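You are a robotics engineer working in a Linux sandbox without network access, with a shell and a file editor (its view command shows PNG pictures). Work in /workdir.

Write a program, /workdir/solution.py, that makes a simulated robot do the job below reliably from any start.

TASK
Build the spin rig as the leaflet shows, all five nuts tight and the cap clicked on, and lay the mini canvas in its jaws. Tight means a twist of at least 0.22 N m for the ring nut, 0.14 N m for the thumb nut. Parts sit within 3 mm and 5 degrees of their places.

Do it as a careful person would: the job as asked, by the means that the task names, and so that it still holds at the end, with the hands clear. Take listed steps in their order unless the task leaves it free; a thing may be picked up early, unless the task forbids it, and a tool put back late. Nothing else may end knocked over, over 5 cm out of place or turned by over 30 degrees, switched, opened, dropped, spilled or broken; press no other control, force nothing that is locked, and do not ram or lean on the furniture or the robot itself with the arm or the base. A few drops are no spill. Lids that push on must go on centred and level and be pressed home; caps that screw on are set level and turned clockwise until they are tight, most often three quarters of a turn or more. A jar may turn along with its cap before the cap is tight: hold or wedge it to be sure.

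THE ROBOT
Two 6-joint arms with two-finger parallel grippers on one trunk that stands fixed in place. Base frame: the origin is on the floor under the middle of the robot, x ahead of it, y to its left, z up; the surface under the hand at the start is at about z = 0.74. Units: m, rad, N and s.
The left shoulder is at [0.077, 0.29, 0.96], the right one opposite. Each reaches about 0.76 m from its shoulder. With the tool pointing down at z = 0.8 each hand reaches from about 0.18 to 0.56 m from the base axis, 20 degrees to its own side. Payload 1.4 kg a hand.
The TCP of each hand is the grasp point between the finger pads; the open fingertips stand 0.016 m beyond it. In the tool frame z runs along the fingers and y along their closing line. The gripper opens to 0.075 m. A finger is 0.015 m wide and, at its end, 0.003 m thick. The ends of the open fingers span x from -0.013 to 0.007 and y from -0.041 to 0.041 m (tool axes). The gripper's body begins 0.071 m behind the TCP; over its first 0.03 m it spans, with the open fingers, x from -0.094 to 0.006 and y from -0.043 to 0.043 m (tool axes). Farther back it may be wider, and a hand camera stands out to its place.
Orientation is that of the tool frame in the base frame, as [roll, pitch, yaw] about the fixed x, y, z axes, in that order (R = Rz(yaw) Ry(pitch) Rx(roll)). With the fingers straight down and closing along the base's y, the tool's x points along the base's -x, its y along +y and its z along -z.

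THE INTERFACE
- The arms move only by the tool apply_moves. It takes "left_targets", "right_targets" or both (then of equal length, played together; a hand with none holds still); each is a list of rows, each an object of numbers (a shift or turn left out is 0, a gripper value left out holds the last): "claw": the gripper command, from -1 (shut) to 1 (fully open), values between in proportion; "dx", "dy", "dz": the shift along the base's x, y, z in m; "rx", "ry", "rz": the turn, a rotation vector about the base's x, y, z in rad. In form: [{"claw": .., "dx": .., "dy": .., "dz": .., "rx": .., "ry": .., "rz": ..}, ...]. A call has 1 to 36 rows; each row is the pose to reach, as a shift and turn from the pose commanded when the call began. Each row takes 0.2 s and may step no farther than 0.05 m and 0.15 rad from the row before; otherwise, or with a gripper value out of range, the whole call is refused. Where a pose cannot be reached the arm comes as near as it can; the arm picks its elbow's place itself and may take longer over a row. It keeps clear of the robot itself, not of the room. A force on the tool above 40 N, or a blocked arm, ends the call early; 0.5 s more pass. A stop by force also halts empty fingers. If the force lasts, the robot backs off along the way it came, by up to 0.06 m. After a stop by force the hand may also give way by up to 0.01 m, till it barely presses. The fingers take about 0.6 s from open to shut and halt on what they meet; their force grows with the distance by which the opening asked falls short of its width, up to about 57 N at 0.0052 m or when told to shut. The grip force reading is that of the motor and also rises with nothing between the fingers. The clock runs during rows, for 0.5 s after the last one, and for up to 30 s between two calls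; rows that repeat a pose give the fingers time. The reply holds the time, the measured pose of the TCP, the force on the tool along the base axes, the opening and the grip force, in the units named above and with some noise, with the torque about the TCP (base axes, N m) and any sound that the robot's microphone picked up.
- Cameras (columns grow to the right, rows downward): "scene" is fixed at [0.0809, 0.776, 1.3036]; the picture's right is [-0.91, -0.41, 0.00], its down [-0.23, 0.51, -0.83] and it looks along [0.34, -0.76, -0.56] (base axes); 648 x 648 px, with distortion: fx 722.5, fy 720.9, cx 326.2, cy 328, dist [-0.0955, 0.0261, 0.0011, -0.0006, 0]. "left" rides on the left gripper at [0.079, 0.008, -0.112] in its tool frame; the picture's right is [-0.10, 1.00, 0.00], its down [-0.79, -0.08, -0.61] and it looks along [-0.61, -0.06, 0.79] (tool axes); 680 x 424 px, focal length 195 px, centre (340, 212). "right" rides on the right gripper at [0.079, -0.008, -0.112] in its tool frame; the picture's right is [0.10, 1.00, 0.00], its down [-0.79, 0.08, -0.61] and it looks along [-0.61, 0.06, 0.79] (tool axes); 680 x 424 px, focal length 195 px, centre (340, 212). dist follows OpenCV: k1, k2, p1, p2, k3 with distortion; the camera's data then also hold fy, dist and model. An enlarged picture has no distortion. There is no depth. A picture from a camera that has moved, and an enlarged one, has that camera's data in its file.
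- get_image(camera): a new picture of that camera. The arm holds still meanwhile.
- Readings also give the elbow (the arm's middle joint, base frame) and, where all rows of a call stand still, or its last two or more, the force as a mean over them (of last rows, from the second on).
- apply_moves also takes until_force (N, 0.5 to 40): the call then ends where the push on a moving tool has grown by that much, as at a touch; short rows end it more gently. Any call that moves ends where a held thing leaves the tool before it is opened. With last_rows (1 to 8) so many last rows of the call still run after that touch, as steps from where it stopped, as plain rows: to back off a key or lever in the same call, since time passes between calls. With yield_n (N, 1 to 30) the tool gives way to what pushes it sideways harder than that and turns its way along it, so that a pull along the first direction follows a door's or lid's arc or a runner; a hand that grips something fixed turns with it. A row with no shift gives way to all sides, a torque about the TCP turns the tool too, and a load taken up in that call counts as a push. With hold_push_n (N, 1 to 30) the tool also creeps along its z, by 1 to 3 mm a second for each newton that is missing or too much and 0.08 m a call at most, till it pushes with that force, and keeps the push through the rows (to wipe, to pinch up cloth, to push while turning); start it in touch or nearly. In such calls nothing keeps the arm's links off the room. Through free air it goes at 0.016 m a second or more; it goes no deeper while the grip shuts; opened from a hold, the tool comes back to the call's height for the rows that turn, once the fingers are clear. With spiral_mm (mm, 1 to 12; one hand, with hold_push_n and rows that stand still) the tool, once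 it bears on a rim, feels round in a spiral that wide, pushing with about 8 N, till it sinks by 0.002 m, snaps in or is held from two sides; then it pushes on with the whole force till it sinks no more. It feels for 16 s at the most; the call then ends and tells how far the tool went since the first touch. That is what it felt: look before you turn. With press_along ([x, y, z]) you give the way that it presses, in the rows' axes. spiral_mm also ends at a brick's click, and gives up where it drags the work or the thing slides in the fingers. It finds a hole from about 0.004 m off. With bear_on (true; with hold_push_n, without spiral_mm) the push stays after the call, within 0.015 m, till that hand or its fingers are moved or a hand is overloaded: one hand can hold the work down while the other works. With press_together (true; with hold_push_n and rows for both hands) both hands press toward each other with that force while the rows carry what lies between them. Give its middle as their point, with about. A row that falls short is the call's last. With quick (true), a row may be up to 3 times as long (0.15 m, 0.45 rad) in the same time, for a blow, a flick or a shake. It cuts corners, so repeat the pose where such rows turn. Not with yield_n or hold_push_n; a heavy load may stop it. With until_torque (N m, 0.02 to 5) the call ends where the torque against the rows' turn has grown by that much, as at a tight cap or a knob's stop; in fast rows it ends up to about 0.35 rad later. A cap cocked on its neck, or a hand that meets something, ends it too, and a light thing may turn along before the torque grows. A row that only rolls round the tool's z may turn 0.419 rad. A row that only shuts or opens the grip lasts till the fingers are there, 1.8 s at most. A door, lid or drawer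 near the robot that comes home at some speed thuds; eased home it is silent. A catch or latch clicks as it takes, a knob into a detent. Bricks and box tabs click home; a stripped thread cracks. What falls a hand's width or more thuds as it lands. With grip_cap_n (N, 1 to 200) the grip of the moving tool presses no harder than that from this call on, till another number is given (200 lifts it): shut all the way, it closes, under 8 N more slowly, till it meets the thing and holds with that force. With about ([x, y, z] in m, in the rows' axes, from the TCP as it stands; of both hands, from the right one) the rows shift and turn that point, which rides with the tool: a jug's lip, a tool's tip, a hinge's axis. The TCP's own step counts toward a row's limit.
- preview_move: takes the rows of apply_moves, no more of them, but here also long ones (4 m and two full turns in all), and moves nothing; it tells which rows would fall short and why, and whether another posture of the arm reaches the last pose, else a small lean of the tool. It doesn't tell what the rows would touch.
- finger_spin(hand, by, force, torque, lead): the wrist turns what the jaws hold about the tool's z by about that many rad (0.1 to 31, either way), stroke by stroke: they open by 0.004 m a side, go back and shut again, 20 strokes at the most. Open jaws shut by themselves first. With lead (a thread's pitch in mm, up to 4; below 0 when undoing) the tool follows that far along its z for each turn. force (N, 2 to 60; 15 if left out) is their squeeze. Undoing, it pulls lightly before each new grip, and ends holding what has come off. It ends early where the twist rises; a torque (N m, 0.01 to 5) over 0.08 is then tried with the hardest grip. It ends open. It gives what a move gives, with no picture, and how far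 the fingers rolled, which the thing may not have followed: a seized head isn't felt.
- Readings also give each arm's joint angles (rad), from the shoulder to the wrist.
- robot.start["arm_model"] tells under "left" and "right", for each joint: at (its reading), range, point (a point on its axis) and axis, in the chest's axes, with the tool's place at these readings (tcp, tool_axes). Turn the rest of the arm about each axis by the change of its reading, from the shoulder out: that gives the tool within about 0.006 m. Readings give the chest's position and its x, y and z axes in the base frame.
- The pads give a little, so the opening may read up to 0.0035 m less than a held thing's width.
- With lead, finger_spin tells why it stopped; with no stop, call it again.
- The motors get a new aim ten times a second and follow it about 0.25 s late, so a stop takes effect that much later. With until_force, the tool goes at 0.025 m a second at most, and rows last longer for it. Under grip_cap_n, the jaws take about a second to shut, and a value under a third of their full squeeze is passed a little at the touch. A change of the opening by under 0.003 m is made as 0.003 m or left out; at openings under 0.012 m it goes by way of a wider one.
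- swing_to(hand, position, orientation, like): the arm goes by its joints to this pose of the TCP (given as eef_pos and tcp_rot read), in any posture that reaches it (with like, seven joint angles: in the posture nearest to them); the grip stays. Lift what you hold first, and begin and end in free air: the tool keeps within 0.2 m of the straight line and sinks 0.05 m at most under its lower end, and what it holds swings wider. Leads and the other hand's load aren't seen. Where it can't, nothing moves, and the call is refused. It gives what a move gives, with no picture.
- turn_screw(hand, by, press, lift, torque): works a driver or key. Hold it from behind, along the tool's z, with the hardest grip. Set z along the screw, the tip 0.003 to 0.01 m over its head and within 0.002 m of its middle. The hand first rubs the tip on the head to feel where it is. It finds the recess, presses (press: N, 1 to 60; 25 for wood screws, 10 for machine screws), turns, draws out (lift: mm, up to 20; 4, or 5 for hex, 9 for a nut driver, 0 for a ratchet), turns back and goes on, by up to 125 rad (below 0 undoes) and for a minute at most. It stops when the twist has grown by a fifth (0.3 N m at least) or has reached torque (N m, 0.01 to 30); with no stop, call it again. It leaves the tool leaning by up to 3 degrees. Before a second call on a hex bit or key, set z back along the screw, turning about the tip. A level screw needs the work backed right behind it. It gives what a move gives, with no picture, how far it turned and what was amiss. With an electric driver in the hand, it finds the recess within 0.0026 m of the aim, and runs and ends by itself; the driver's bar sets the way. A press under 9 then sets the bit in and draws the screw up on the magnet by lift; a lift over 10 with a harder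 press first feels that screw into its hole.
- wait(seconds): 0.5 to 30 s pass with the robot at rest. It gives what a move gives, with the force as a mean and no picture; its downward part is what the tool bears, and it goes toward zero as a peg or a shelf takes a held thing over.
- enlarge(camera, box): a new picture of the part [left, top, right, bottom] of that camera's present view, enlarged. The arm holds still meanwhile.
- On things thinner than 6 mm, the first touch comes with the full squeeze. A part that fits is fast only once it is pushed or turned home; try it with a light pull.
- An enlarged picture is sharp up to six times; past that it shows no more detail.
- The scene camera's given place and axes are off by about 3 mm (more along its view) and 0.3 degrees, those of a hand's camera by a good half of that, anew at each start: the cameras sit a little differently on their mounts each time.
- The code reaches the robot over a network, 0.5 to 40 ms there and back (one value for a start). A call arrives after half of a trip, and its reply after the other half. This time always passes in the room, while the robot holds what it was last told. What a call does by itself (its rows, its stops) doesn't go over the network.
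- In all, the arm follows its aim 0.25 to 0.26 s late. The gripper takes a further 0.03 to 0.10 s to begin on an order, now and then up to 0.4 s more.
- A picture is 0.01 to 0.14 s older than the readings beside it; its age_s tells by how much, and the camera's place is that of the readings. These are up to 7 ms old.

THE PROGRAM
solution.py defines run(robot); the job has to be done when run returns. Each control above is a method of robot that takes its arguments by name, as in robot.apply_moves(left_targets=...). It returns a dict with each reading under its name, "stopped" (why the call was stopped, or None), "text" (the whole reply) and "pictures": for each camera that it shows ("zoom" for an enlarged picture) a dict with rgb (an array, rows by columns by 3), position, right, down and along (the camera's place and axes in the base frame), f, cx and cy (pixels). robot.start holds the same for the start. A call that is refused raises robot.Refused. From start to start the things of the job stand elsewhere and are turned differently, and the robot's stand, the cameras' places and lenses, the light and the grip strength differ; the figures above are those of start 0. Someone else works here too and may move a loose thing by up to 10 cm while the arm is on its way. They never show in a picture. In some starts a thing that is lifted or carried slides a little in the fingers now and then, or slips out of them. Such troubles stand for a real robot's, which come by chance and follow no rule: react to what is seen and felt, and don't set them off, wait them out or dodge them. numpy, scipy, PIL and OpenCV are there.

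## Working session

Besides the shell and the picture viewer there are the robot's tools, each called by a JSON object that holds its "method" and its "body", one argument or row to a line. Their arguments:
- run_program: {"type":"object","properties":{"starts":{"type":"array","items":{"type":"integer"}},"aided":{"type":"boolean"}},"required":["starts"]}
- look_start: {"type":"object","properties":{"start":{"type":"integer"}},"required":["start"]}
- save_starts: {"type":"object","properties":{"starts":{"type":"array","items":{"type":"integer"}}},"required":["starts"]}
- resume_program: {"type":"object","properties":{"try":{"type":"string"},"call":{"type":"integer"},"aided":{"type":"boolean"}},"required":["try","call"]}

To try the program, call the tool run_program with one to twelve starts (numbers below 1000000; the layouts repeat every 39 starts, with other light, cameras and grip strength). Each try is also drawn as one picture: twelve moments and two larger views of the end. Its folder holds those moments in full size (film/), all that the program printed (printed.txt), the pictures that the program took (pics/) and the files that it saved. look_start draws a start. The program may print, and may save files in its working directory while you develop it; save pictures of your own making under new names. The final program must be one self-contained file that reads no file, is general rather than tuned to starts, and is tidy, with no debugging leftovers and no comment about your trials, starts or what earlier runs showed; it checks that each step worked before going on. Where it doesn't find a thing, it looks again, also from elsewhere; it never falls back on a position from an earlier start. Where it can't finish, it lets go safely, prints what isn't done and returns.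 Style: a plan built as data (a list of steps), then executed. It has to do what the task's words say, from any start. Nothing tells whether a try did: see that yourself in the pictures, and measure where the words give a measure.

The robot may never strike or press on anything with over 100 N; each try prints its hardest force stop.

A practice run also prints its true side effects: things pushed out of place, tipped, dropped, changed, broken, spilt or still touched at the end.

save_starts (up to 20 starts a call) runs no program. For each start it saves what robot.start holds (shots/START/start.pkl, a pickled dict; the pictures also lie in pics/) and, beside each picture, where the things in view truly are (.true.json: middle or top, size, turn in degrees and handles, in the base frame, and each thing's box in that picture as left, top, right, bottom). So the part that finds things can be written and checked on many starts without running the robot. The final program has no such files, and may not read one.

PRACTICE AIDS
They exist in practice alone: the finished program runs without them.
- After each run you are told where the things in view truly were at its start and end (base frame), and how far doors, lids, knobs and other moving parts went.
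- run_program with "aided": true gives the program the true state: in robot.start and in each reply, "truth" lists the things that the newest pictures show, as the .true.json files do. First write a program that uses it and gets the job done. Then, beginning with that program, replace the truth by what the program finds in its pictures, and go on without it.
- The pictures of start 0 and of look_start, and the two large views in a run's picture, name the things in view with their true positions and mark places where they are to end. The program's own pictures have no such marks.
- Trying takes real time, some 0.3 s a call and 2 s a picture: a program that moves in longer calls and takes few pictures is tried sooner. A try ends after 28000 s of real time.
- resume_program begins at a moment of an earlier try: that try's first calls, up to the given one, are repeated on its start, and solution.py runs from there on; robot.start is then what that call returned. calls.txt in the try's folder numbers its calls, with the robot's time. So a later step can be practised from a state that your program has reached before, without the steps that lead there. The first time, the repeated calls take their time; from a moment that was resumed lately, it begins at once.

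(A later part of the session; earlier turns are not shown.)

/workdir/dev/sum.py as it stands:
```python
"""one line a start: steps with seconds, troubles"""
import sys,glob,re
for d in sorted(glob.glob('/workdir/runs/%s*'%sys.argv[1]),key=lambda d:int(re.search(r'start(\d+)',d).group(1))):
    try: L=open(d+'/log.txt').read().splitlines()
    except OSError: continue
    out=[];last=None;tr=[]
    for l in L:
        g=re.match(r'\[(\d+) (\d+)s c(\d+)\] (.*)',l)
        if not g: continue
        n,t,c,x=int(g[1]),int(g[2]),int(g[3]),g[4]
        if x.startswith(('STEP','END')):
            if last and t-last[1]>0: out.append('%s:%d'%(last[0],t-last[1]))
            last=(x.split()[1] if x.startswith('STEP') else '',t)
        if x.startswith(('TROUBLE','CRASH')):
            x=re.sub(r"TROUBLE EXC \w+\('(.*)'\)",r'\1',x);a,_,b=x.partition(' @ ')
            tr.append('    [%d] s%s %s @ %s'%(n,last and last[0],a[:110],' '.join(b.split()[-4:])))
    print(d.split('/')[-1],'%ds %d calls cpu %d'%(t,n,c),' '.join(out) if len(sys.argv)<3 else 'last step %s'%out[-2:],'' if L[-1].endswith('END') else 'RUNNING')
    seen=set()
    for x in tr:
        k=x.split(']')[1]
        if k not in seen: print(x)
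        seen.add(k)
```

{"method": "run_program", "body": {
  "starts": [103,105,106,107,109,110,113,114,115,100,81,85],
  "aided": true
}}

```text
start 103: the program ran to its end; ended at 1185 s after 721 calls; force stops 0; side effects: none; picture: runs/064_start103/film.png
truly, at the start (base frame, m): round rig base middle [0.277, -0.098, 0.786], turned 11.0 degrees; bearing washer middle [0.25, -0.225, 0.754], turned 99.0 degrees; bearing washer middle [0.268, -0.329, 0.754], turned 100.0 degrees; ball cage middle [0.271, -0.278, 0.755], turned 104.0 degrees; splash sleeve middle [0.437, -0.097, 0.757], turned 89.0 degrees; bronze bush middle [0.356, 0.026, 0.759], turned 43.0 degrees; rig hub middle [0.612, -0.317, 0.76], turned -128.0 degrees; lower cross bar middle [0.279, 0.174, 0.753], turned 10.0 degrees; upper cross bar middle [0.286, 0.23, 0.753], turned 10.0 degrees; wide clamp washer middle [0.276, -0.381, 0.754], turned 100.0 degrees; canvas jaw middle [0.393, -0.238, 0.76], turned 74.0 degrees; canvas jaw middle [0.466, 0.009, 0.76], turned 88.0 degrees; canvas jaw middle [0.513, -0.159, 0.76], turned 110.0 degrees; canvas jaw middle [0.348, -0.342, 0.76], turned 86.0 degrees; mini canvas middle [0.501, 0.308, 0.795], turned -57.0 degrees; ring nut middle [0.458, -0.362, 0.746], turned -178.0 degrees
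truly, at the end (base frame, m): round rig base middle [0.304, -0.093, 0.786], turned 7.0 degrees; bearing washer middle [0.304, -0.092, 0.777], turned 124.0 degrees; bearing washer middle [0.303, -0.093, 0.772], turned 107.0 degrees; ball cage middle [0.326, -0.263, 0.743], turned 137.0 degrees; splash sleeve middle [0.437, -0.097, 0.757], turned 89.0 degrees; bronze bush middle [0.356, 0.026, 0.759], turned 43.0 degrees; rig hub middle [0.612, -0.317, 0.76], turned -128.0 degrees; lower cross bar middle [0.279, 0.174, 0.753], turned 10.0 degrees; upper cross bar middle [0.286, 0.23, 0.753], turned 10.0 degrees; wide clamp washer middle [0.276, -0.381, 0.754], turned 100.0 degrees; canvas jaw middle [0.393, -0.238, 0.76], turned 74.0 degrees; canvas jaw middle [0.466, 0.009, 0.76], turned 88.0 degrees; canvas jaw middle [0.513, -0.159, 0.76], turned 110.0 degrees; canvas jaw middle [0.348, -0.342, 0.76], turned 86.0 degrees; mini canvas middle [0.501, 0.308, 0.795], turned -57.0 degrees; ring nut middle [0.458, -0.362, 0.746], turned -178.0 degrees
slip on (bearing washer): the bearing washer does not lie on its seat
slip on (bearing washer): the bearing washer cannot be brought to its seat
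slip on (bearing washer): the bearing washer cannot be brought to its seat
slip on (bearing washer): the bearing washer cannot be brought to its seat
slip on (ball cage): the ball cage does not go down onto its seat
slip on (ball cage): the ball cage does not go down onto its seat
slip on (ball cage): the ball cage does not go down onto its seat
slip on (ball cage): the ball cage has turned in the fingers
slip on (ball cage): the ball cage does not go down onto its seat
slip on (ball cage): the ball cage does not go down onto its seat
slip on (ball cage): the ball cage does not go down onto its seat
slip on (ball cage): the ball cage does not go down onto its seat
Not done: slip on (ball cage); slip on (bearing washer); slip on (bush); slip on (splash sleeve); slip on (hub); make room for rotor; slip on (lower bar); slip on (upper bar); slip on (wide washer); screw on (ring nut); click on (cap); slip on (jaw); slip on (jaw); slip on (jaw); slip on (jaw); screw on (thumb nut); screw on (thumb nut); screw on (thumb nut); screw on (thumb nut); lay in (canvas)

start 105: the program ran to its end; ended at 1847 s after 1348 calls; force stops 0; side effects: none; picture: runs/064_start105/film.png
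truly, at the start (base frame, m): round rig base middle [0.422, -0.044, 0.786], turned -81.0 degrees; bearing washer middle [0.256, -0.215, 0.754], turned 87.0 degrees; bearing washer middle [0.251, -0.321, 0.754], turned 87.0 degrees; ball cage middle [0.254, -0.268, 0.755], turned 87.0 degrees; splash sleeve middle [0.262, -0.143, 0.757], turned 78.0 degrees; bronze bush middle [0.359, -0.291, 0.759], turned -59.0 degrees; rig hub middle [0.34, -0.401, 0.76], turned -19.0 degrees; lower cross bar middle [0.399, 0.166, 0.753], turned -2.0 degrees; upper cross bar middle [0.398, 0.231, 0.753], turned 5.0 degrees; wide clamp washer middle [0.249, -0.374, 0.754], turned 87.0 degrees; canvas jaw middle [0.503, -0.245, 0.76], turned 116.0 degrees; canvas jaw middle [0.408, -0.205, 0.76], turned 83.0 degrees; canvas jaw middle [0.555, -0.076, 0.76], turned -95.0 degrees; canvas jaw middle [0.437, -0.406, 0.76], turned 157.0 degrees; mini canvas middle [0.688, 0.248, 0.795], turned -92.0 degrees; ring nut middle [0.491, -0.32, 0.746], turned -114.0 degrees
truly, at the end (base frame, m): round rig base middle [0.422, -0.044, 0.786], turned -81.0 degrees; splash sleeve middle [0.422, -0.044, 0.768], turned 153.0 degrees; rig hub middle [0.423, -0.044, 0.805], turned -55.0 degrees; lower cross bar middle [0.423, -0.045, 0.807], turned -54.0 degrees; upper cross bar middle [0.423, -0.045, 0.807], turned -142.0 degrees; wide clamp washer middle [0.423, -0.045, 0.806], turned 144.0 degrees; canvas jaw middle [0.35, -0.101, 0.824], turned -139.0 degrees; canvas jaw middle [0.497, 0.011, 0.824], turned 38.0 degrees; canvas jaw middle [0.477, -0.12, 0.824], turned -51.0 degrees; canvas jaw middle [0.369, 0.03, 0.824], turned 126.0 degrees; mini canvas middle [0.688, 0.248, 0.795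], turned -92.0 degrees; ring nut middle [0.423, -0.044, 0.814], turned -173.0 degrees; spindle cap middle [0.422, -0.044, 0.832], turned -166.0 degrees; thumb nut middle [0.513, 0.024, 0.815], turned 157.0 degrees; thumb nut middle [0.334, -0.114, 0.815], turned -102.0 degrees; thumb nut middle [0.357, 0.046, 0.815], turned -66.0 degrees
slip on (hub): the hub slipped out of the fingers

start 106: the program ran to its end; ended at 2068 s after 1500 calls; force stops 0; side effects: none; picture: runs/064_start106/film.png
truly, at the start (base frame, m): round rig base middle [0.318, -0.063, 0.786], turned -11.0 degrees; bearing washer middle [0.191, -0.275, 0.754], turned 78.0 degrees; bearing washer middle [0.184, -0.376, 0.754], turned 77.0 degrees; ball cage middle [0.195, -0.324, 0.755], turned 77.0 degrees; splash sleeve middle [0.399, -0.24, 0.757], turned 43.0 degrees; bronze bush middle [0.463, -0.223, 0.759], turned -158.0 degrees; rig hub middle [0.402, -0.462, 0.76], turned -19.0 degrees; lower cross bar middle [0.433, 0.044, 0.753], turned -9.0 degrees; upper cross bar middle [0.397, 0.174, 0.753], turned -6.0 degrees; wide clamp washer middle [0.172, -0.428, 0.754], turned 77.0 degrees; canvas jaw middle [0.511, -0.065, 0.76], turned 56.0 degrees; canvas jaw middle [0.461, -0.386, 0.76], turned -23.0 degrees; canvas jaw middle [0.346, -0.326, 0.76], turned 100.0 degrees; canvas jaw middle [0.268, -0.394, 0.76], turned -10.0 degrees; mini canvas middle [0.634, 0.155, 0.795], turned -78.0 degrees; ring nut middle [0.525, -0.16, 0.746], turned 50.0 degrees
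truly, at the end (base frame, m): round rig base middle [0.318, -0.063, 0.786], turned -11.0 degrees; splash sleeve middle [0.318, -0.063, 0.768], turned 103.0 degrees; rig hub middle [0.318, -0.063, 0.806], turned -132.0 degrees; lower cross bar middle [0.318, -0.064, 0.807], turned -131.0 degrees; upper cross bar middle [0.318, -0.064, 0.807], turned 141.0 degrees; wide clamp washer middle [0.318, -0.063, 0.806], turned 82.0 degrees; canvas jaw middle [0.258, -0.133, 0.824], turned -127.0 degrees; canvas jaw middle [0.246, -0.005, 0.824], turned 144.0 degrees; canvas jaw middle [0.378, 0.006, 0.824], turned 53.0 degrees; canvas jaw middle [0.389, -0.122, 0.824], turned -36.0 degrees; mini canvas middle [0.318, -0.064, 0.841], turned -130.0 degrees; ring nut middle [0.318, -0.063, 0.814], turned -117.0 degrees; spindle cap middle [0.318, -0.063, 0.832], turned 136.0 degrees; thumb nut middle [0.245, -0.15, 0.815], turned 161.0 degrees; thumb nut middle [0.406, -0.135, 0.815], turned -147.0 degrees; thumb nut middle [0.23, 0.008, 0.815], turned -26.0 degrees
lay in (canvas): the canvas does not lie on its seat
The spin rig is built and the canvas lies in its jaws.

start 107: the program ran to its end; ended at 1907 s after 1361 calls; force stops 0; side effects: none; picture: runs/064_start107/film.png
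truly, at the start (base frame, m): round rig base middle [0.401, 0.077, 0.786], turned -109.0 degrees; bearing washer middle [0.252, -0.124, 0.754], turned 92.0 degrees; bearing washer middle [0.217, -0.226, 0.754], turned 80.0 degrees; ball cage middle [0.243, -0.175, 0.755], turned 79.0 degrees; splash sleeve middle [0.336, -0.198, 0.757], turned 60.0 degrees; bronze bush middle [0.428, -0.07, 0.759], turned -9.0 degrees; rig hub middle [0.362, -0.304, 0.76], turned 28.0 degrees; lower cross bar middle [0.411, 0.242, 0.753], turned -5.0 degrees; upper cross bar middle [0.413, 0.313, 0.753], turned -14.0 degrees; wide clamp washer middle [0.222, -0.279, 0.754], turned 83.0 degrees; canvas jaw middle [0.392, -0.137, 0.76], turned -176.0 degrees; canvas jaw middle [0.461, -0.169, 0.76], turned 61.0 degrees; canvas jaw middle [0.488, -0.251, 0.76], turned 36.0 degrees; canvas jaw middle [0.519, -0.098, 0.76], turned 177.0 degrees; mini canvas middle [0.635, 0.325, 0.795], turned -84.0 degrees; ring nut middle [0.33, -0.066, 0.746], turned -174.0 degrees
truly, at the end (base frame, m): round rig base middle [0.401, 0.077, 0.786], turned -109.0 degrees; splash sleeve middle [0.401, 0.077, 0.768], turned 90.0 degrees; rig hub middle [0.402, 0.077, 0.805], turned 141.0 degrees; lower cross bar middle [0.401, 0.077, 0.807], turned -38.0 degrees; upper cross bar middle [0.401, 0.077, 0.807], turned 51.0 degrees; wide clamp washer middle [0.402, 0.077, 0.806], turned 127.0 degrees; canvas jaw middle [0.474, 0.02, 0.824], turned -37.0 degrees; canvas jaw middle [0.328, 0.134, 0.824], turned 144.0 degrees; canvas jaw middle [0.459, 0.149, 0.824], turned 51.0 degrees; canvas jaw middle [0.343, 0.006, 0.824], turned -127.0 degrees; mini canvas middle [0.402, 0.077, 0.841], turned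 -128.0 degrees; ring nut middle [0.402, 0.077, 0.814], turned -50.0 degrees; spindle cap middle [0.401, 0.077, 0.832], turned 36.0 degrees; thumb nut middle [0.312, 0.147, 0.815], turned -137.0 degrees; thumb nut middle [0.49, 0.008, 0.815], turned 168.0 degrees; thumb nut middle [0.472, 0.165, 0.815], turned 167.0 degrees
The spin rig is built and the canvas lies in its jaws.

start 109: the program ran to its end; ended at 1911 s after 1370 calls; force stops 0; side effects: none; picture: runs/064_start109/film.png
truly, at the start (base frame, m): round rig base middle [0.326, -0.015, 0.786], turned 168.0 degrees; bearing washer middle [0.208, -0.25, 0.754], turned 84.0 degrees; bearing washer middle [0.197, -0.356, 0.754], turned 84.0 degrees; ball cage middle [0.203, -0.302, 0.755], turned 88.0 degrees; splash sleeve middle [0.476, -0.053, 0.757], turned 99.0 degrees; bronze bush middle [0.608, -0.433, 0.759], turned 151.0 degrees; rig hub middle [0.374, -0.183, 0.76], turned -78.0 degrees; lower cross bar middle [0.317, 0.111, 0.753], turned -6.0 degrees; upper cross bar middle [0.391, 0.159, 0.753], turned -7.0 degrees; wide clamp washer middle [0.191, -0.409, 0.754], turned 84.0 degrees; canvas jaw middle [0.551, -0.43, 0.76], turned -128.0 degrees; canvas jaw middle [0.365, -0.268, 0.76], turned -166.0 degrees; canvas jaw middle [0.483, -0.224, 0.76], turned 78.0 degrees; canvas jaw middle [0.462, -0.455, 0.76], turned -87.0 degrees; mini canvas middle [0.58, 0.223, 0.795], turned -96.0 degrees; ring nut middle [0.288, -0.148, 0.746], turned 138.0 degrees
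truly, at the end (base frame, m): round rig base middle [0.327, -0.015, 0.786], turned 168.0 degrees; splash sleeve middle [0.327, -0.015, 0.768], turned 114.0 degrees; rig hub middle [0.326, -0.015, 0.806], turned -136.0 degrees; lower cross bar middle [0.326, -0.015, 0.807], turned -134.0 degrees; upper cross bar middle [0.326, -0.015, 0.807], turned -45.0 degrees; wide clamp washer middle [0.326, -0.015, 0.806], turned 159.0 degrees; canvas jaw middle [0.39, -0.081, 0.824], turned -45.0 degrees; canvas jaw middle [0.262, -0.081, 0.824], turned -133.0 degrees; canvas jaw middle [0.39, 0.051, 0.824], turned 47.0 degrees; canvas jaw middle [0.261, 0.05, 0.824], turned 137.0 degrees; mini canvas middle [0.325, -0.015, 0.841], turned -134.0 degrees; ring nut middle [0.326, -0.015, 0.814], turned 12.0 degrees; spindle cap middle [0.327, -0.015, 0.832], turned 38.0 degrees; thumb nut middle [0.405, 0.066, 0.815], turned -17.0 degrees; thumb nut middle [0.247, 0.065, 0.815], turned 99.0 degrees; thumb nut middle [0.247, -0.097, 0.815], turned -70.0 degrees
slip on (bush): the bush slipped out of the fingers
The spin rig is built and the canvas lies in its jaws.

start 110: the program ran to its end; ended at 1926 s after 1330 calls; force stops 0; side effects: none; picture: runs/064_start110/film.png
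truly, at the start (base frame, m): round rig base middle [0.4, 0.045, 0.786], turned -144.0 degrees; bearing washer middle [0.226, -0.156, 0.754], turned 90.0 degrees; bearing washer middle [0.207, -0.266, 0.754], turned 83.0 degrees; ball cage middle [0.214, -0.214, 0.755], turned 83.0 degrees; splash sleeve middle [0.449, -0.126, 0.757], turned -98.0 degrees; bronze bush middle [0.285, -0.283, 0.759], turned -4.0 degrees; rig hub middle [0.564, -0.364, 0.76], turned 108.0 degrees; lower cross bar middle [0.356, 0.215, 0.753], turned -2.0 degrees; upper cross bar middle [0.372, 0.297, 0.753], turned -6.0 degrees; wide clamp washer middle [0.201, -0.319, 0.754], turned 83.0 degrees; canvas jaw middle [0.342, -0.361, 0.76], turned 92.0 degrees; canvas jaw middle [0.301, -0.158, 0.76], turned 75.0 degrees; canvas jaw middle [0.376, -0.167, 0.76], turned -89.0 degrees; canvas jaw middle [0.421, -0.374, 0.76], turned 14.0 degrees; mini canvas middle [0.609, 0.32, 0.795], turned -127.0 degrees; ring nut middle [0.459, -0.279, 0.746], turned 17.0 degrees
truly, at the end (base frame, m): round rig base middle [0.4, 0.045, 0.786], turned -144.0 degrees; splash sleeve middle [0.4, 0.045, 0.768], turned 111.0 degrees; rig hub middle [0.4, 0.044, 0.806], turned -100.0 degrees; lower cross bar middle [0.4, 0.045, 0.807], turned 82.0 degrees; upper cross bar middle [0.4, 0.045, 0.807], turned -6.0 degrees; wide clamp washer middle [0.4, 0.045, 0.806], turned 127.0 degrees; canvas jaw middle [0.492, 0.034, 0.824], turned -7.0 degrees; canvas jaw middle [0.308, 0.055, 0.824], turned 173.0 degrees; canvas jaw middle [0.387, -0.046, 0.824], turned -98.0 degrees; canvas jaw middle [0.413, 0.136, 0.824], turned 82.0 degrees; mini canvas middle [0.4, 0.044, 0.841], turned 172.0 degrees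; ring nut middle [0.4, 0.044, 0.814], turned 106.0 degrees; spindle cap middle [0.4, 0.045, 0.832], turned 39.0 degrees; thumb nut middle [0.384, -0.067, 0.815], turned -90.0 degrees; thumb nut middle [0.512, 0.032, 0.815], turned -151.0 degrees; thumb nut middle [0.288, 0.058, 0.815], turned 153.0 degrees
slip on (jaw): the jaw has turned in the fingers
slip on (jaw): the jaw cannot be fitted as it is held
slip on (jaw): the jaw has turned in the fingers
slip on (jaw): the jaw has turned in the fingers
slip on (jaw): the jaw has turned in the fingers
The spin rig is built and the canvas lies in its jaws.

start 113: the program ran to its end; ended at 1980 s after 1419 calls; force stops 0; side effects: none; picture: runs/064_start113/film.png
truly, at the start (base frame, m): round rig base middle [0.39, -0.075, 0.786], turned 88.0 degrees; bearing washer middle [0.253, -0.269, 0.754], turned 88.0 degrees; bearing washer middle [0.258, -0.374, 0.754], turned 88.0 degrees; ball cage middle [0.269, -0.318, 0.755], turned 92.0 degrees; splash sleeve middle [0.527, -0.129, 0.757], turned 88.0 degrees; bronze bush middle [0.361, -0.182, 0.759], turned 23.0 degrees; rig hub middle [0.396, -0.38, 0.76], turned 79.0 degrees; lower cross bar middle [0.425, 0.112, 0.753], turned -178.0 degrees; upper cross bar middle [0.367, 0.194, 0.753], turned -2.0 degrees; wide clamp washer middle [0.256, -0.427, 0.754], turned 88.0 degrees; canvas jaw middle [0.475, -0.383, 0.76], turned -95.0 degrees; canvas jaw middle [0.385, -0.298, 0.76], turned -126.0 degrees; canvas jaw middle [0.438, -0.228, 0.76], turned 168.0 degrees; canvas jaw middle [0.635, -0.35, 0.76], turned 1.0 degrees; mini canvas middle [0.514, 0.286, 0.795], turned -94.0 degrees; ring nut middle [0.504, -0.307, 0.746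], turned -148.0 degrees
truly, at the end (base frame, m): round rig base middle [0.39, -0.075, 0.786], turned 88.0 degrees; splash sleeve middle [0.389, -0.075, 0.768], turned 104.0 degrees; rig hub middle [0.389, -0.074, 0.806], turned -45.0 degrees; lower cross bar middle [0.39, -0.074, 0.807], turned -44.0 degrees; upper cross bar middle [0.39, -0.075, 0.807], turned -135.0 degrees; wide clamp washer middle [0.39, -0.074, 0.806], turned 5.0 degrees; canvas jaw middle [0.323, -0.01, 0.824], turned 139.0 degrees; canvas jaw middle [0.456, -0.138, 0.824], turned -40.0 degrees; canvas jaw middle [0.455, -0.009, 0.824], turned 46.0 degrees; canvas jaw middle [0.325, -0.14, 0.824], turned -132.0 degrees; mini canvas middle [0.39, -0.074, 0.841], turned -133.0 degrees; ring nut middle [0.389, -0.074, 0.814], turned 71.0 degrees; spindle cap middle [0.39, -0.075, 0.832], turned 112.0 degrees; thumb nut middle [0.469, 0.006, 0.815], turned 120.0 degrees; thumb nut middle [0.471, -0.153, 0.815], turned 121.0 degrees; thumb nut middle [0.308, 0.004, 0.815], turned 158.0 degrees
slip on (jaw): the jaw cannot be brought to its seat
The spin rig is built and the canvas lies in its jaws.

start 114: the program ran to its end; ended at 1961 s after 1450 calls; force stops 0; side effects: none; picture: runs/064_start114/film.png
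truly, at the start (base frame, m): round rig base middle [0.407, -0.043, 0.786], turned -32.0 degrees; bearing washer middle [0.333, -0.22, 0.754], turned 76.0 degrees; bearing washer middle [0.317, -0.32, 0.754], turned 83.0 degrees; ball cage middle [0.317, -0.272, 0.755], turned 81.0 degrees; splash sleeve middle [0.398, -0.223, 0.757], turned 87.0 degrees; bronze bush middle [0.55, -0.285, 0.759], turned -5.0 degrees; rig hub middle [0.455, -0.43, 0.76], turned 36.0 degrees; lower cross bar middle [0.502, 0.316, 0.753], turned 171.0 degrees; upper cross bar middle [0.541, 0.152, 0.753], turned 173.0 degrees; wide clamp washer middle [0.299, -0.377, 0.754], turned 81.0 degrees; canvas jaw middle [0.63, -0.193, 0.76], turned -139.0 degrees; canvas jaw middle [0.624, -0.3, 0.76], turned 82.0 degrees; canvas jaw middle [0.513, -0.223, 0.76], turned -158.0 degrees; canvas jaw middle [0.557, -0.378, 0.76], turned -2.0 degrees; mini canvas middle [0.769, 0.197, 0.795], turned -116.0 degrees; ring nut middle [0.62, -0.443, 0.746], turned -107.0 degrees
truly, at the end (base frame, m): round rig base middle [0.407, -0.043, 0.786], turned -32.0 degrees; splash sleeve middle [0.407, -0.043, 0.768], turned 11.0 degrees; rig hub middle [0.407, -0.043, 0.805], turned 130.0 degrees; lower cross bar middle [0.407, -0.043, 0.807], turned 132.0 degrees; upper cross bar middle [0.407, -0.043, 0.807], turned -140.0 degrees; wide clamp washer middle [0.407, -0.044, 0.806], turned -161.0 degrees; canvas jaw middle [0.468, -0.112, 0.824], turned -45.0 degrees; canvas jaw middle [0.478, 0.016, 0.824], turned 44.0 degrees; canvas jaw middle [0.337, -0.103, 0.824], turned -140.0 degrees; canvas jaw middle [0.346, 0.026, 0.824], turned 132.0 degrees; mini canvas middle [0.406, -0.043, 0.841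], turned 132.0 degrees; ring nut middle [0.407, -0.043, 0.814], turned -25.0 degrees; spindle cap middle [0.407, -0.043, 0.832], turned 122.0 degrees; thumb nut middle [0.493, 0.03, 0.815], turned -65.0 degrees; thumb nut middle [0.332, 0.041, 0.815], turned -142.0 degrees; thumb nut middle [0.482, -0.128, 0.815], turned 67.0 degrees
The spin rig is built and the canvas lies in its jaws.

start 115: the program ran to its end; ended at 2018 s after 1501 calls; force stops 0; side effects: none; picture: runs/064_start115/film.png
truly, at the start (base frame, m): round rig base middle [0.421, -0.077, 0.786], turned 14.0 degrees; bearing washer middle [0.256, -0.296, 0.754], turned 85.0 degrees; bearing washer middle [0.258, -0.403, 0.754], turned 91.0 degrees; ball cage middle [0.259, -0.35, 0.755], turned 85.0 degrees; splash sleeve middle [0.394, -0.239, 0.757], turned 137.0 degrees; bronze bush middle [0.316, -0.22, 0.759], turned -72.0 degrees; rig hub middle [0.477, -0.478, 0.76], turned 9.0 degrees; lower cross bar middle [0.461, 0.07, 0.753], turned 175.0 degrees; upper cross bar middle [0.388, 0.172, 0.753], turned 14.0 degrees; wide clamp washer middle [0.251, -0.456, 0.754], turned 85.0 degrees; canvas jaw middle [0.531, -0.307, 0.76], turned 143.0 degrees; canvas jaw middle [0.512, -0.228, 0.76], turned -157.0 degrees; canvas jaw middle [0.457, -0.37, 0.76], turned 164.0 degrees; canvas jaw middle [0.598, -0.422, 0.76], turned 66.0 degrees; mini canvas middle [0.687, 0.165, 0.795], turned -109.0 degrees; ring nut middle [0.372, -0.412, 0.746], turned 135.0 degrees
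truly, at the end (base frame, m): round rig base middle [0.421, -0.077, 0.786], turned 14.0 degrees; splash sleeve middle [0.42, -0.077, 0.768], turned -133.0 degrees; rig hub middle [0.421, -0.077, 0.806], turned 31.0 degrees; lower cross bar middle [0.42, -0.077, 0.807], turned -147.0 degrees; upper cross bar middle [0.42, -0.077, 0.807], turned -56.0 degrees; wide clamp washer middle [0.421, -0.077, 0.806], turned 76.0 degrees; canvas jaw middle [0.369, 0.0, 0.824], turned 125.0 degrees; canvas jaw middle [0.472, -0.153, 0.824], turned -52.0 degrees; canvas jaw middle [0.342, -0.126, 0.824], turned -144.0 degrees; canvas jaw middle [0.498, -0.027, 0.824], turned 32.0 degrees; mini canvas middle [0.42, -0.076, 0.841], turned -147.0 degrees; ring nut middle [0.421, -0.077, 0.814], turned 147.0 degrees; spindle cap middle [0.421, -0.077, 0.832], turned 59.0 degrees; thumb nut middle [0.484, -0.17, 0.815], turned 11.0 degrees; thumb nut middle [0.325, -0.138, 0.815], turned 3.0 degrees; thumb nut middle [0.515, -0.016, 0.815], turned -12.0 degrees
slip on (bearing washer): the bearing washer does not lie on its seat
The spin rig is built and the canvas lies in its jaws.

start 100: the program ran to its end; ended at 1956 s after 1411 calls; force stops 0; side effects: none; picture: runs/064_start100/film.png
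truly, at the start (base frame, m): round rig base middle [0.412, 0.104, 0.786], turned 96.0 degrees; bearing washer middle [0.32, -0.131, 0.754], turned 100.0 degrees; bearing washer middle [0.328, -0.239, 0.754], turned 95.0 degrees; ball cage middle [0.315, -0.183, 0.755], turned 104.0 degrees; splash sleeve middle [0.561, 0.024, 0.757], turned -81.0 degrees; bronze bush middle [0.507, -0.031, 0.759], turned 79.0 degrees; rig hub middle [0.418, -0.232, 0.76], turned 24.0 degrees; lower cross bar middle [0.376, 0.266, 0.753], turned 6.0 degrees; upper cross bar middle [0.358, 0.327, 0.753], turned 10.0 degrees; wide clamp washer middle [0.333, -0.292, 0.754], turned 95.0 degrees; canvas jaw middle [0.578, 0.12, 0.76], turned 171.0 degrees; canvas jaw middle [0.615, -0.272, 0.76], turned 36.0 degrees; canvas jaw middle [0.328, -0.054, 0.76], turned -170.0 degrees; canvas jaw middle [0.602, -0.079, 0.76], turned 110.0 degrees; mini canvas middle [0.617, 0.389, 0.795], turned -61.0 degrees; ring nut middle [0.525, -0.136, 0.746], turned 75.0 degrees
truly, at the end (base frame, m): round rig base middle [0.412, 0.104, 0.786], turned 96.0 degrees; splash sleeve middle [0.412, 0.104, 0.768], turned -67.0 degrees; rig hub middle [0.412, 0.104, 0.805], turned -33.0 degrees; lower cross bar middle [0.412, 0.104, 0.807], turned 149.0 degrees; upper cross bar middle [0.412, 0.104, 0.807], turned -122.0 degrees; wide clamp washer middle [0.412, 0.104, 0.806], turned 61.0 degrees; canvas jaw middle [0.491, 0.056, 0.824], turned -33.0 degrees; canvas jaw middle [0.363, 0.026, 0.824], turned -123.0 degrees; canvas jaw middle [0.462, 0.182, 0.824], turned 58.0 degrees; canvas jaw middle [0.333, 0.152, 0.824], turned 150.0 degrees; mini canvas middle [0.412, 0.104, 0.841], turned -122.0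 degrees; ring nut middle [0.412, 0.104, 0.814], turned -14.0 degrees; spindle cap middle [0.412, 0.104, 0.832], turned -118.0 degrees; thumb nut middle [0.315, 0.162, 0.815], turned -138.0 degrees; thumb nut middle [0.352, 0.008, 0.815], turned 157.0 degrees; thumb nut middle [0.509, 0.045, 0.815], turned 159.0 degrees
The spin rig is built and the canvas lies in its jaws.

start 81: the program ran to its end; ended at 1914 s after 1345 calls; force stops 0; side effects: none; picture: runs/064_start81/film.png
truly, at the start (base frame, m): round rig base middle [0.354, 0.129, 0.786], turned 96.0 degrees; bearing washer middle [0.271, -0.085, 0.754], turned 102.0 degrees; bearing washer middle [0.293, -0.188, 0.754], turned 102.0 degrees; ball cage middle [0.269, -0.133, 0.754], turned 106.0 degrees; splash sleeve middle [0.514, 0.035, 0.757], turned 30.0 degrees; bronze bush middle [0.451, -0.044, 0.759], turned 99.0 degrees; rig hub middle [0.511, -0.216, 0.76], turned 16.0 degrees; lower cross bar middle [0.29, 0.318, 0.753], turned 11.0 degrees; upper cross bar middle [0.271, 0.378, 0.753], turned 12.0 degrees; wide clamp washer middle [0.304, -0.24, 0.754], turned 102.0 degrees; canvas jaw middle [0.529, -0.034, 0.76], turned 34.0 degrees; canvas jaw middle [0.373, -0.074, 0.76], turned -14.0 degrees; canvas jaw middle [0.489, 0.168, 0.76], turned 157.0 degrees; canvas jaw middle [0.527, -0.101, 0.76], turned 12.0 degrees; mini canvas middle [0.387, 0.502, 0.795], turned -63.0 degrees; ring nut middle [0.417, -0.223, 0.746], turned -129.0 degrees
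truly, at the end (base frame, m): round rig base middle [0.354, 0.129, 0.786], turned 96.0 degrees; rig hub middle [0.354, 0.13, 0.805], turned 149.0 degrees; lower cross bar middle [0.354, 0.13, 0.807], turned 151.0 degrees; upper cross bar middle [0.354, 0.13, 0.807], turned 59.0 degrees; wide clamp washer middle [0.354, 0.13, 0.806], turned -150.0 degrees; canvas jaw middle [0.307, 0.051, 0.824], turned -118.0 degrees; canvas jaw middle [0.401, 0.209, 0.824], turned 58.0 degrees; canvas jaw middle [0.274, 0.176, 0.824], turned 151.0 degrees; canvas jaw middle [0.434, 0.084, 0.824], turned -26.0 degrees; mini canvas middle [0.387, 0.502, 0.795], turned -63.0 degrees; ring nut middle [0.354, 0.13, 0.814], turned 2.0 degrees; spindle cap middle [0.354, 0.129, 0.832], turned 60.0 degrees; thumb nut middle [0.256, 0.185, 0.815], turned -174.0 degrees; thumb nut middle [0.297, 0.033, 0.815], turned 128.0 degrees; thumb nut middle [0.636, 0.39, 0.745], turned -12.0 degrees; thumb nut middle [0.453, 0.074, 0.815], turned -11.0 degrees
screw on (thumb nut): the thumb nut cannot be brought to its seat
screw on (thumb nut): the thumb nut cannot be brought to its seat
screw on (thumb nut): the thumb nut cannot be brought to its seat
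screw on (thumb nut): the thumb nut cannot be brought to its seat
screw on (thumb nut): the thumb nut cannot be brought to its seat
screw on (thumb nut): the thumb nut cannot be brought to its seat
screw on (thumb nut): the thumb nut cannot be brought to its seat
screw on (thumb nut): the thumb nut cannot be brought to its seat
Not done: screw on (thumb nut); lay in (canvas)

start 85: the program ran to its end; ended at 1927 s after 1443 calls; force stops 0; side effects: none; picture: runs/064_start85/film.png
truly, at the start (base frame, m): round rig base middle [0.34, 0.021, 0.786], turned -167.0 degrees; bearing washer middle [0.215, -0.188, 0.754], turned 82.0 degrees; bearing washer middle [0.211, -0.291, 0.754], turned 87.0 degrees; ball cage middle [0.201, -0.241, 0.755], turned 85.0 degrees; splash sleeve middle [0.288, -0.185, 0.757], turned -175.0 degrees; bronze bush middle [0.412, -0.204, 0.759], turned 62.0 degrees; rig hub middle [0.56, -0.318, 0.76], turned 179.0 degrees; lower cross bar middle [0.336, 0.196, 0.753], turned -3.0 degrees; upper cross bar middle [0.371, 0.284, 0.753], turned 6.0 degrees; wide clamp washer middle [0.208, -0.344, 0.754], turned 87.0 degrees; canvas jaw middle [0.353, -0.269, 0.76], turned 63.0 degrees; canvas jaw middle [0.324, -0.366, 0.76], turned -111.0 degrees; canvas jaw middle [0.491, -0.053, 0.76], turned 25.0 degrees; canvas jaw middle [0.436, -0.331, 0.76], turned -158.0 degrees; mini canvas middle [0.604, 0.288, 0.795], turned -130.0 degrees; ring nut middle [0.356, -0.15, 0.746], turned 160.0 degrees
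truly, at the end (base frame, m): round rig base middle [0.34, 0.021, 0.786], turned -167.0 degrees; splash sleeve middle [0.34, 0.021, 0.768], turned 127.0 degrees; rig hub middle [0.34, 0.021, 0.806], turned -57.0 degrees; lower cross bar middle [0.34, 0.021, 0.807], turned -56.0 degrees; upper cross bar middle [0.34, 0.021, 0.807], turned 33.0 degrees; wide clamp washer middle [0.34, 0.021, 0.806], turned 90.0 degrees; canvas jaw middle [0.417, 0.072, 0.824], turned 32.0 degrees; canvas jaw middle [0.262, -0.029, 0.824], turned -146.0 degrees; canvas jaw middle [0.288, 0.098, 0.824], turned 124.0 degrees; canvas jaw middle [0.391, -0.055, 0.824], turned -52.0 degrees; mini canvas middle [0.339, 0.022, 0.841], turned -146.0 degrees; ring nut middle [0.34, 0.021, 0.814], turned -69.0 degrees; spindle cap middle [0.34, 0.021, 0.832], turned 58.0 degrees; thumb nut middle [0.404, -0.072, 0.815], turned -82.0 degrees; thumb nut middle [0.276, 0.115, 0.815], turned -119.0 degrees; thumb nut middle [0.245, -0.04, 0.815], turned -113.0 degrees
The spin rig is built and the canvas lies in its jaws.
```

```bash
cd /workdir; awk 'NR%24==0' /tmp/guard.txt; tail -2 /tmp/guard.txt; python dev/sum.py 064 short | cut -c1-170
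```

```text
13 100:4 103:2 105:4 106:5 107:4 109:4 110:4 113:3 114:4 115:4 81:4 85:4 2446
25 100:10 103:3 105:10 106:10 107:10 109:9 110:10 113:9 114:9 115:10 81:9 85:10 2495
37 100:12 103:3 105:12 106:12 107:12 109:12 110:12 113:11 114:12 115:12 81:10 85:12 2540
49 100:12 103:3 105:12 106:12 107:12 109:12 110:12 113:12 114:12 115:12 81:12 85:12 2547
61 100:16 103:3 105:12 106:12 107:16 109:13 110:12 113:14 114:17 115:12 81:12 85:13 2543
73 100:18 103:4E 105:16 106:15 107:18 109:18 110:17 113:18 114:18 115:17 81:12 85:18 2329
85 100:18 103:4E 105:18 106:18 107:18 109:19 110:18 113:19 114:18 115:18 81:17 85:19 2358
97 100:19 103:4E 105:18 106:19 107:19 109:19 110:19 113:19 114:19 115:19 81:18 85:19 2354
109 100:19 103:4E 105:19 106:19 107:19 109:20 110:20 113:20 114:19 115:19 81:18 85:20 2345
121 100:20 103:4E 105:19 106:20 107:20 109:21 110:20 113:21 114:20 115:20 81:19 85:21 2360
133 100:20 103:4E 105:19 106:21 107:20 109:21 110:21 113:21 114:20 115:21 81:20 85:21 2343
145 100:21 103:4E 105:20 106:21 107:21 109:23E 110:23E 113:23E 114:21 115:21 81:20 85:23E 1646
157 100:22 103:4E 105:20 106:23E 107:21 109:23E 110:23E 113:23E 114:21 115:23E 81:22E 85:23E 1116
169 100:23E 103:4E 105:21 106:23E 107:23E 109:23E 110:23E 113:23E 114:23E 115:23E 81:22E 85:23E 576
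171 100:23E 103:4E 105:21 106:23E 107:23E 109:23E 110:23E 113:23E 114:23E 115:23E 81:22E 85:23E 571
172 100:23E 103:4E 105:21E 106:23E 107:23E 109:23E 110:23E 113:23E 114:23E 115:23E 81:22E 85:23E 416
064_start81 1914s 1345 calls cpu 345 last step ['21:110', '22:18'] 
    [1321] s21 the thumb nut cannot be brought to its seat @ screw_on:26 slip_on:15 fetch:186
064_start85 1927s 1443 calls cpu 236 last step ['22:48', '23:15'] 
064_start100 1956s 1411 calls cpu 254 last step ['22:59', '23:16'] 
064_start103 1185s 721 calls cpu 138 last step ['3:927', '4:18'] 
    [76] s2 the bearing washer does not lie on its seat @ slip_on:19 leave:178 check_seat:26
    [76] s2 the bearing washer cannot be brought to its seat @ slip_on:15 fetch:186
    [210] s3 the ball cage does not go down onto its seat @ slip_on:18 sink:140 pass_below:131
    [393] s3 the ball cage has turned in the fingers @ sink:140 pass_below:123 obs2:67 observe:67
064_start105 1847s 1348 calls cpu 268 last step ['20:226', '21:162'] 
    [209] s7 the hub slipped out of the fingers @ carry_out:129 pick:196 draw_away:167 checked:116
    [1348] s21 CRASH EXC TimeUp() @ watch_rig:47 close_up:27 picture:223 g:20
064_start106 2068s 1500 calls cpu 257 last step ['22:132', '23:14'] 
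    [1458] s22 the canvas does not lie on its seat @ lay_in:51 leave:178 check_seat:26
064_start107 1907s 1361 calls cpu 221 last step ['22:45', '23:11'] 
064_start109 1911s 1370 calls cpu 246 last step ['22:48', '23:13'] 
    [140] s5 the bush slipped out of the fingers @ carry_out:129 pick:196 draw_away:167 checked:116
064_start110 1926s 1330 calls cpu 246 last step ['22:73', '23:18'] 
    [632] s17 the jaw has turned in the fingers @ centre:73 servo:71 obs2:67 observe:67
    [634] s17 the jaw cannot be fitted as it is held @ slip_on:15 best_mating:194
    [637] s17 the jaw has turned in the fingers @ free_hands:126 set_down:119
064_start113 1980s 1419 calls cpu 283 last step ['22:49', '23:15'] 
    [640] s17 the jaw cannot be brought to its seat @ slip_on:15 fetch:186
064_start114 1961s 1450 calls cpu 267 last step ['22:60', '23:13'] 
064_start115 2018s 1501 calls cpu 264 last step ['22:50', '23:14'] 
    [61] s2 the bearing washer does not lie on its seat @ slip_on:19 leave:178 check_seat:26
```

```bash
cd /workdir; ls; wc -l src/*.py
```

```text
dev
out
pics
runs
shots
solution.py
src
src_056
src_059
src_062
src_064
start0
tools
    98 src/a_head.py
   130 src/b_shape.py
   184 src/c_view.py
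    86 src/d_robot.py
    80 src/e_belief.py
   224 src/f_arm.py
    98 src/g_parts.py
   175 src/h_world.py
   246 src/i_find.py
   196 src/j_move.py
   235 src/k_look.py
   154 src/l_grasp.py
   203 src/m_handle.py
   179 src/n_mount.py
    66 src/o_rotor.py
   211 src/p_fetch.py
    69 src/p_room.py
   145 src/q_screw.py
   160 src/z_plan.py
  2939 total
A stop of one hand resets the commanded pose of BOTH hands. Checkpoint 041 call 522 = ring nut tight (set right arm .command=None after restore).
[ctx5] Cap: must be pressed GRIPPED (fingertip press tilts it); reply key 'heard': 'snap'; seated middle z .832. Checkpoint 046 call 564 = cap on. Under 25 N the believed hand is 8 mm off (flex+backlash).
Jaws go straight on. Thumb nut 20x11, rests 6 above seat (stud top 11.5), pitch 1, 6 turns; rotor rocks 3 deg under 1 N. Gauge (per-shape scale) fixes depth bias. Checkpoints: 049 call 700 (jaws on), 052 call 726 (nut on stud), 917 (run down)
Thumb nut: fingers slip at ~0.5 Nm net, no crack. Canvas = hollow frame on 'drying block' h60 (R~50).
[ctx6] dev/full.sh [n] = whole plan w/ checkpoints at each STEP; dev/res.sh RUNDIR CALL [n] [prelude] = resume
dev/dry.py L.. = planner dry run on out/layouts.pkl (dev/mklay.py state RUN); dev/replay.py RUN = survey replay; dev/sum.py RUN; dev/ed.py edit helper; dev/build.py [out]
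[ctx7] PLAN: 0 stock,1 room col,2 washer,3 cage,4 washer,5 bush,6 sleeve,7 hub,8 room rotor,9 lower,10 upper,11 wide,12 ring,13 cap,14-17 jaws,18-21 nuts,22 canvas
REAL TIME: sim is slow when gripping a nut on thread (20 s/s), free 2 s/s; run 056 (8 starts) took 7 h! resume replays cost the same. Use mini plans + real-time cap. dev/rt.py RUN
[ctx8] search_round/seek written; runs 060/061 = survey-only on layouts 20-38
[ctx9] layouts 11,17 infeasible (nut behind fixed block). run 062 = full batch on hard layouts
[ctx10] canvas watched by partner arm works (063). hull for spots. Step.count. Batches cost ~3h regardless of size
```

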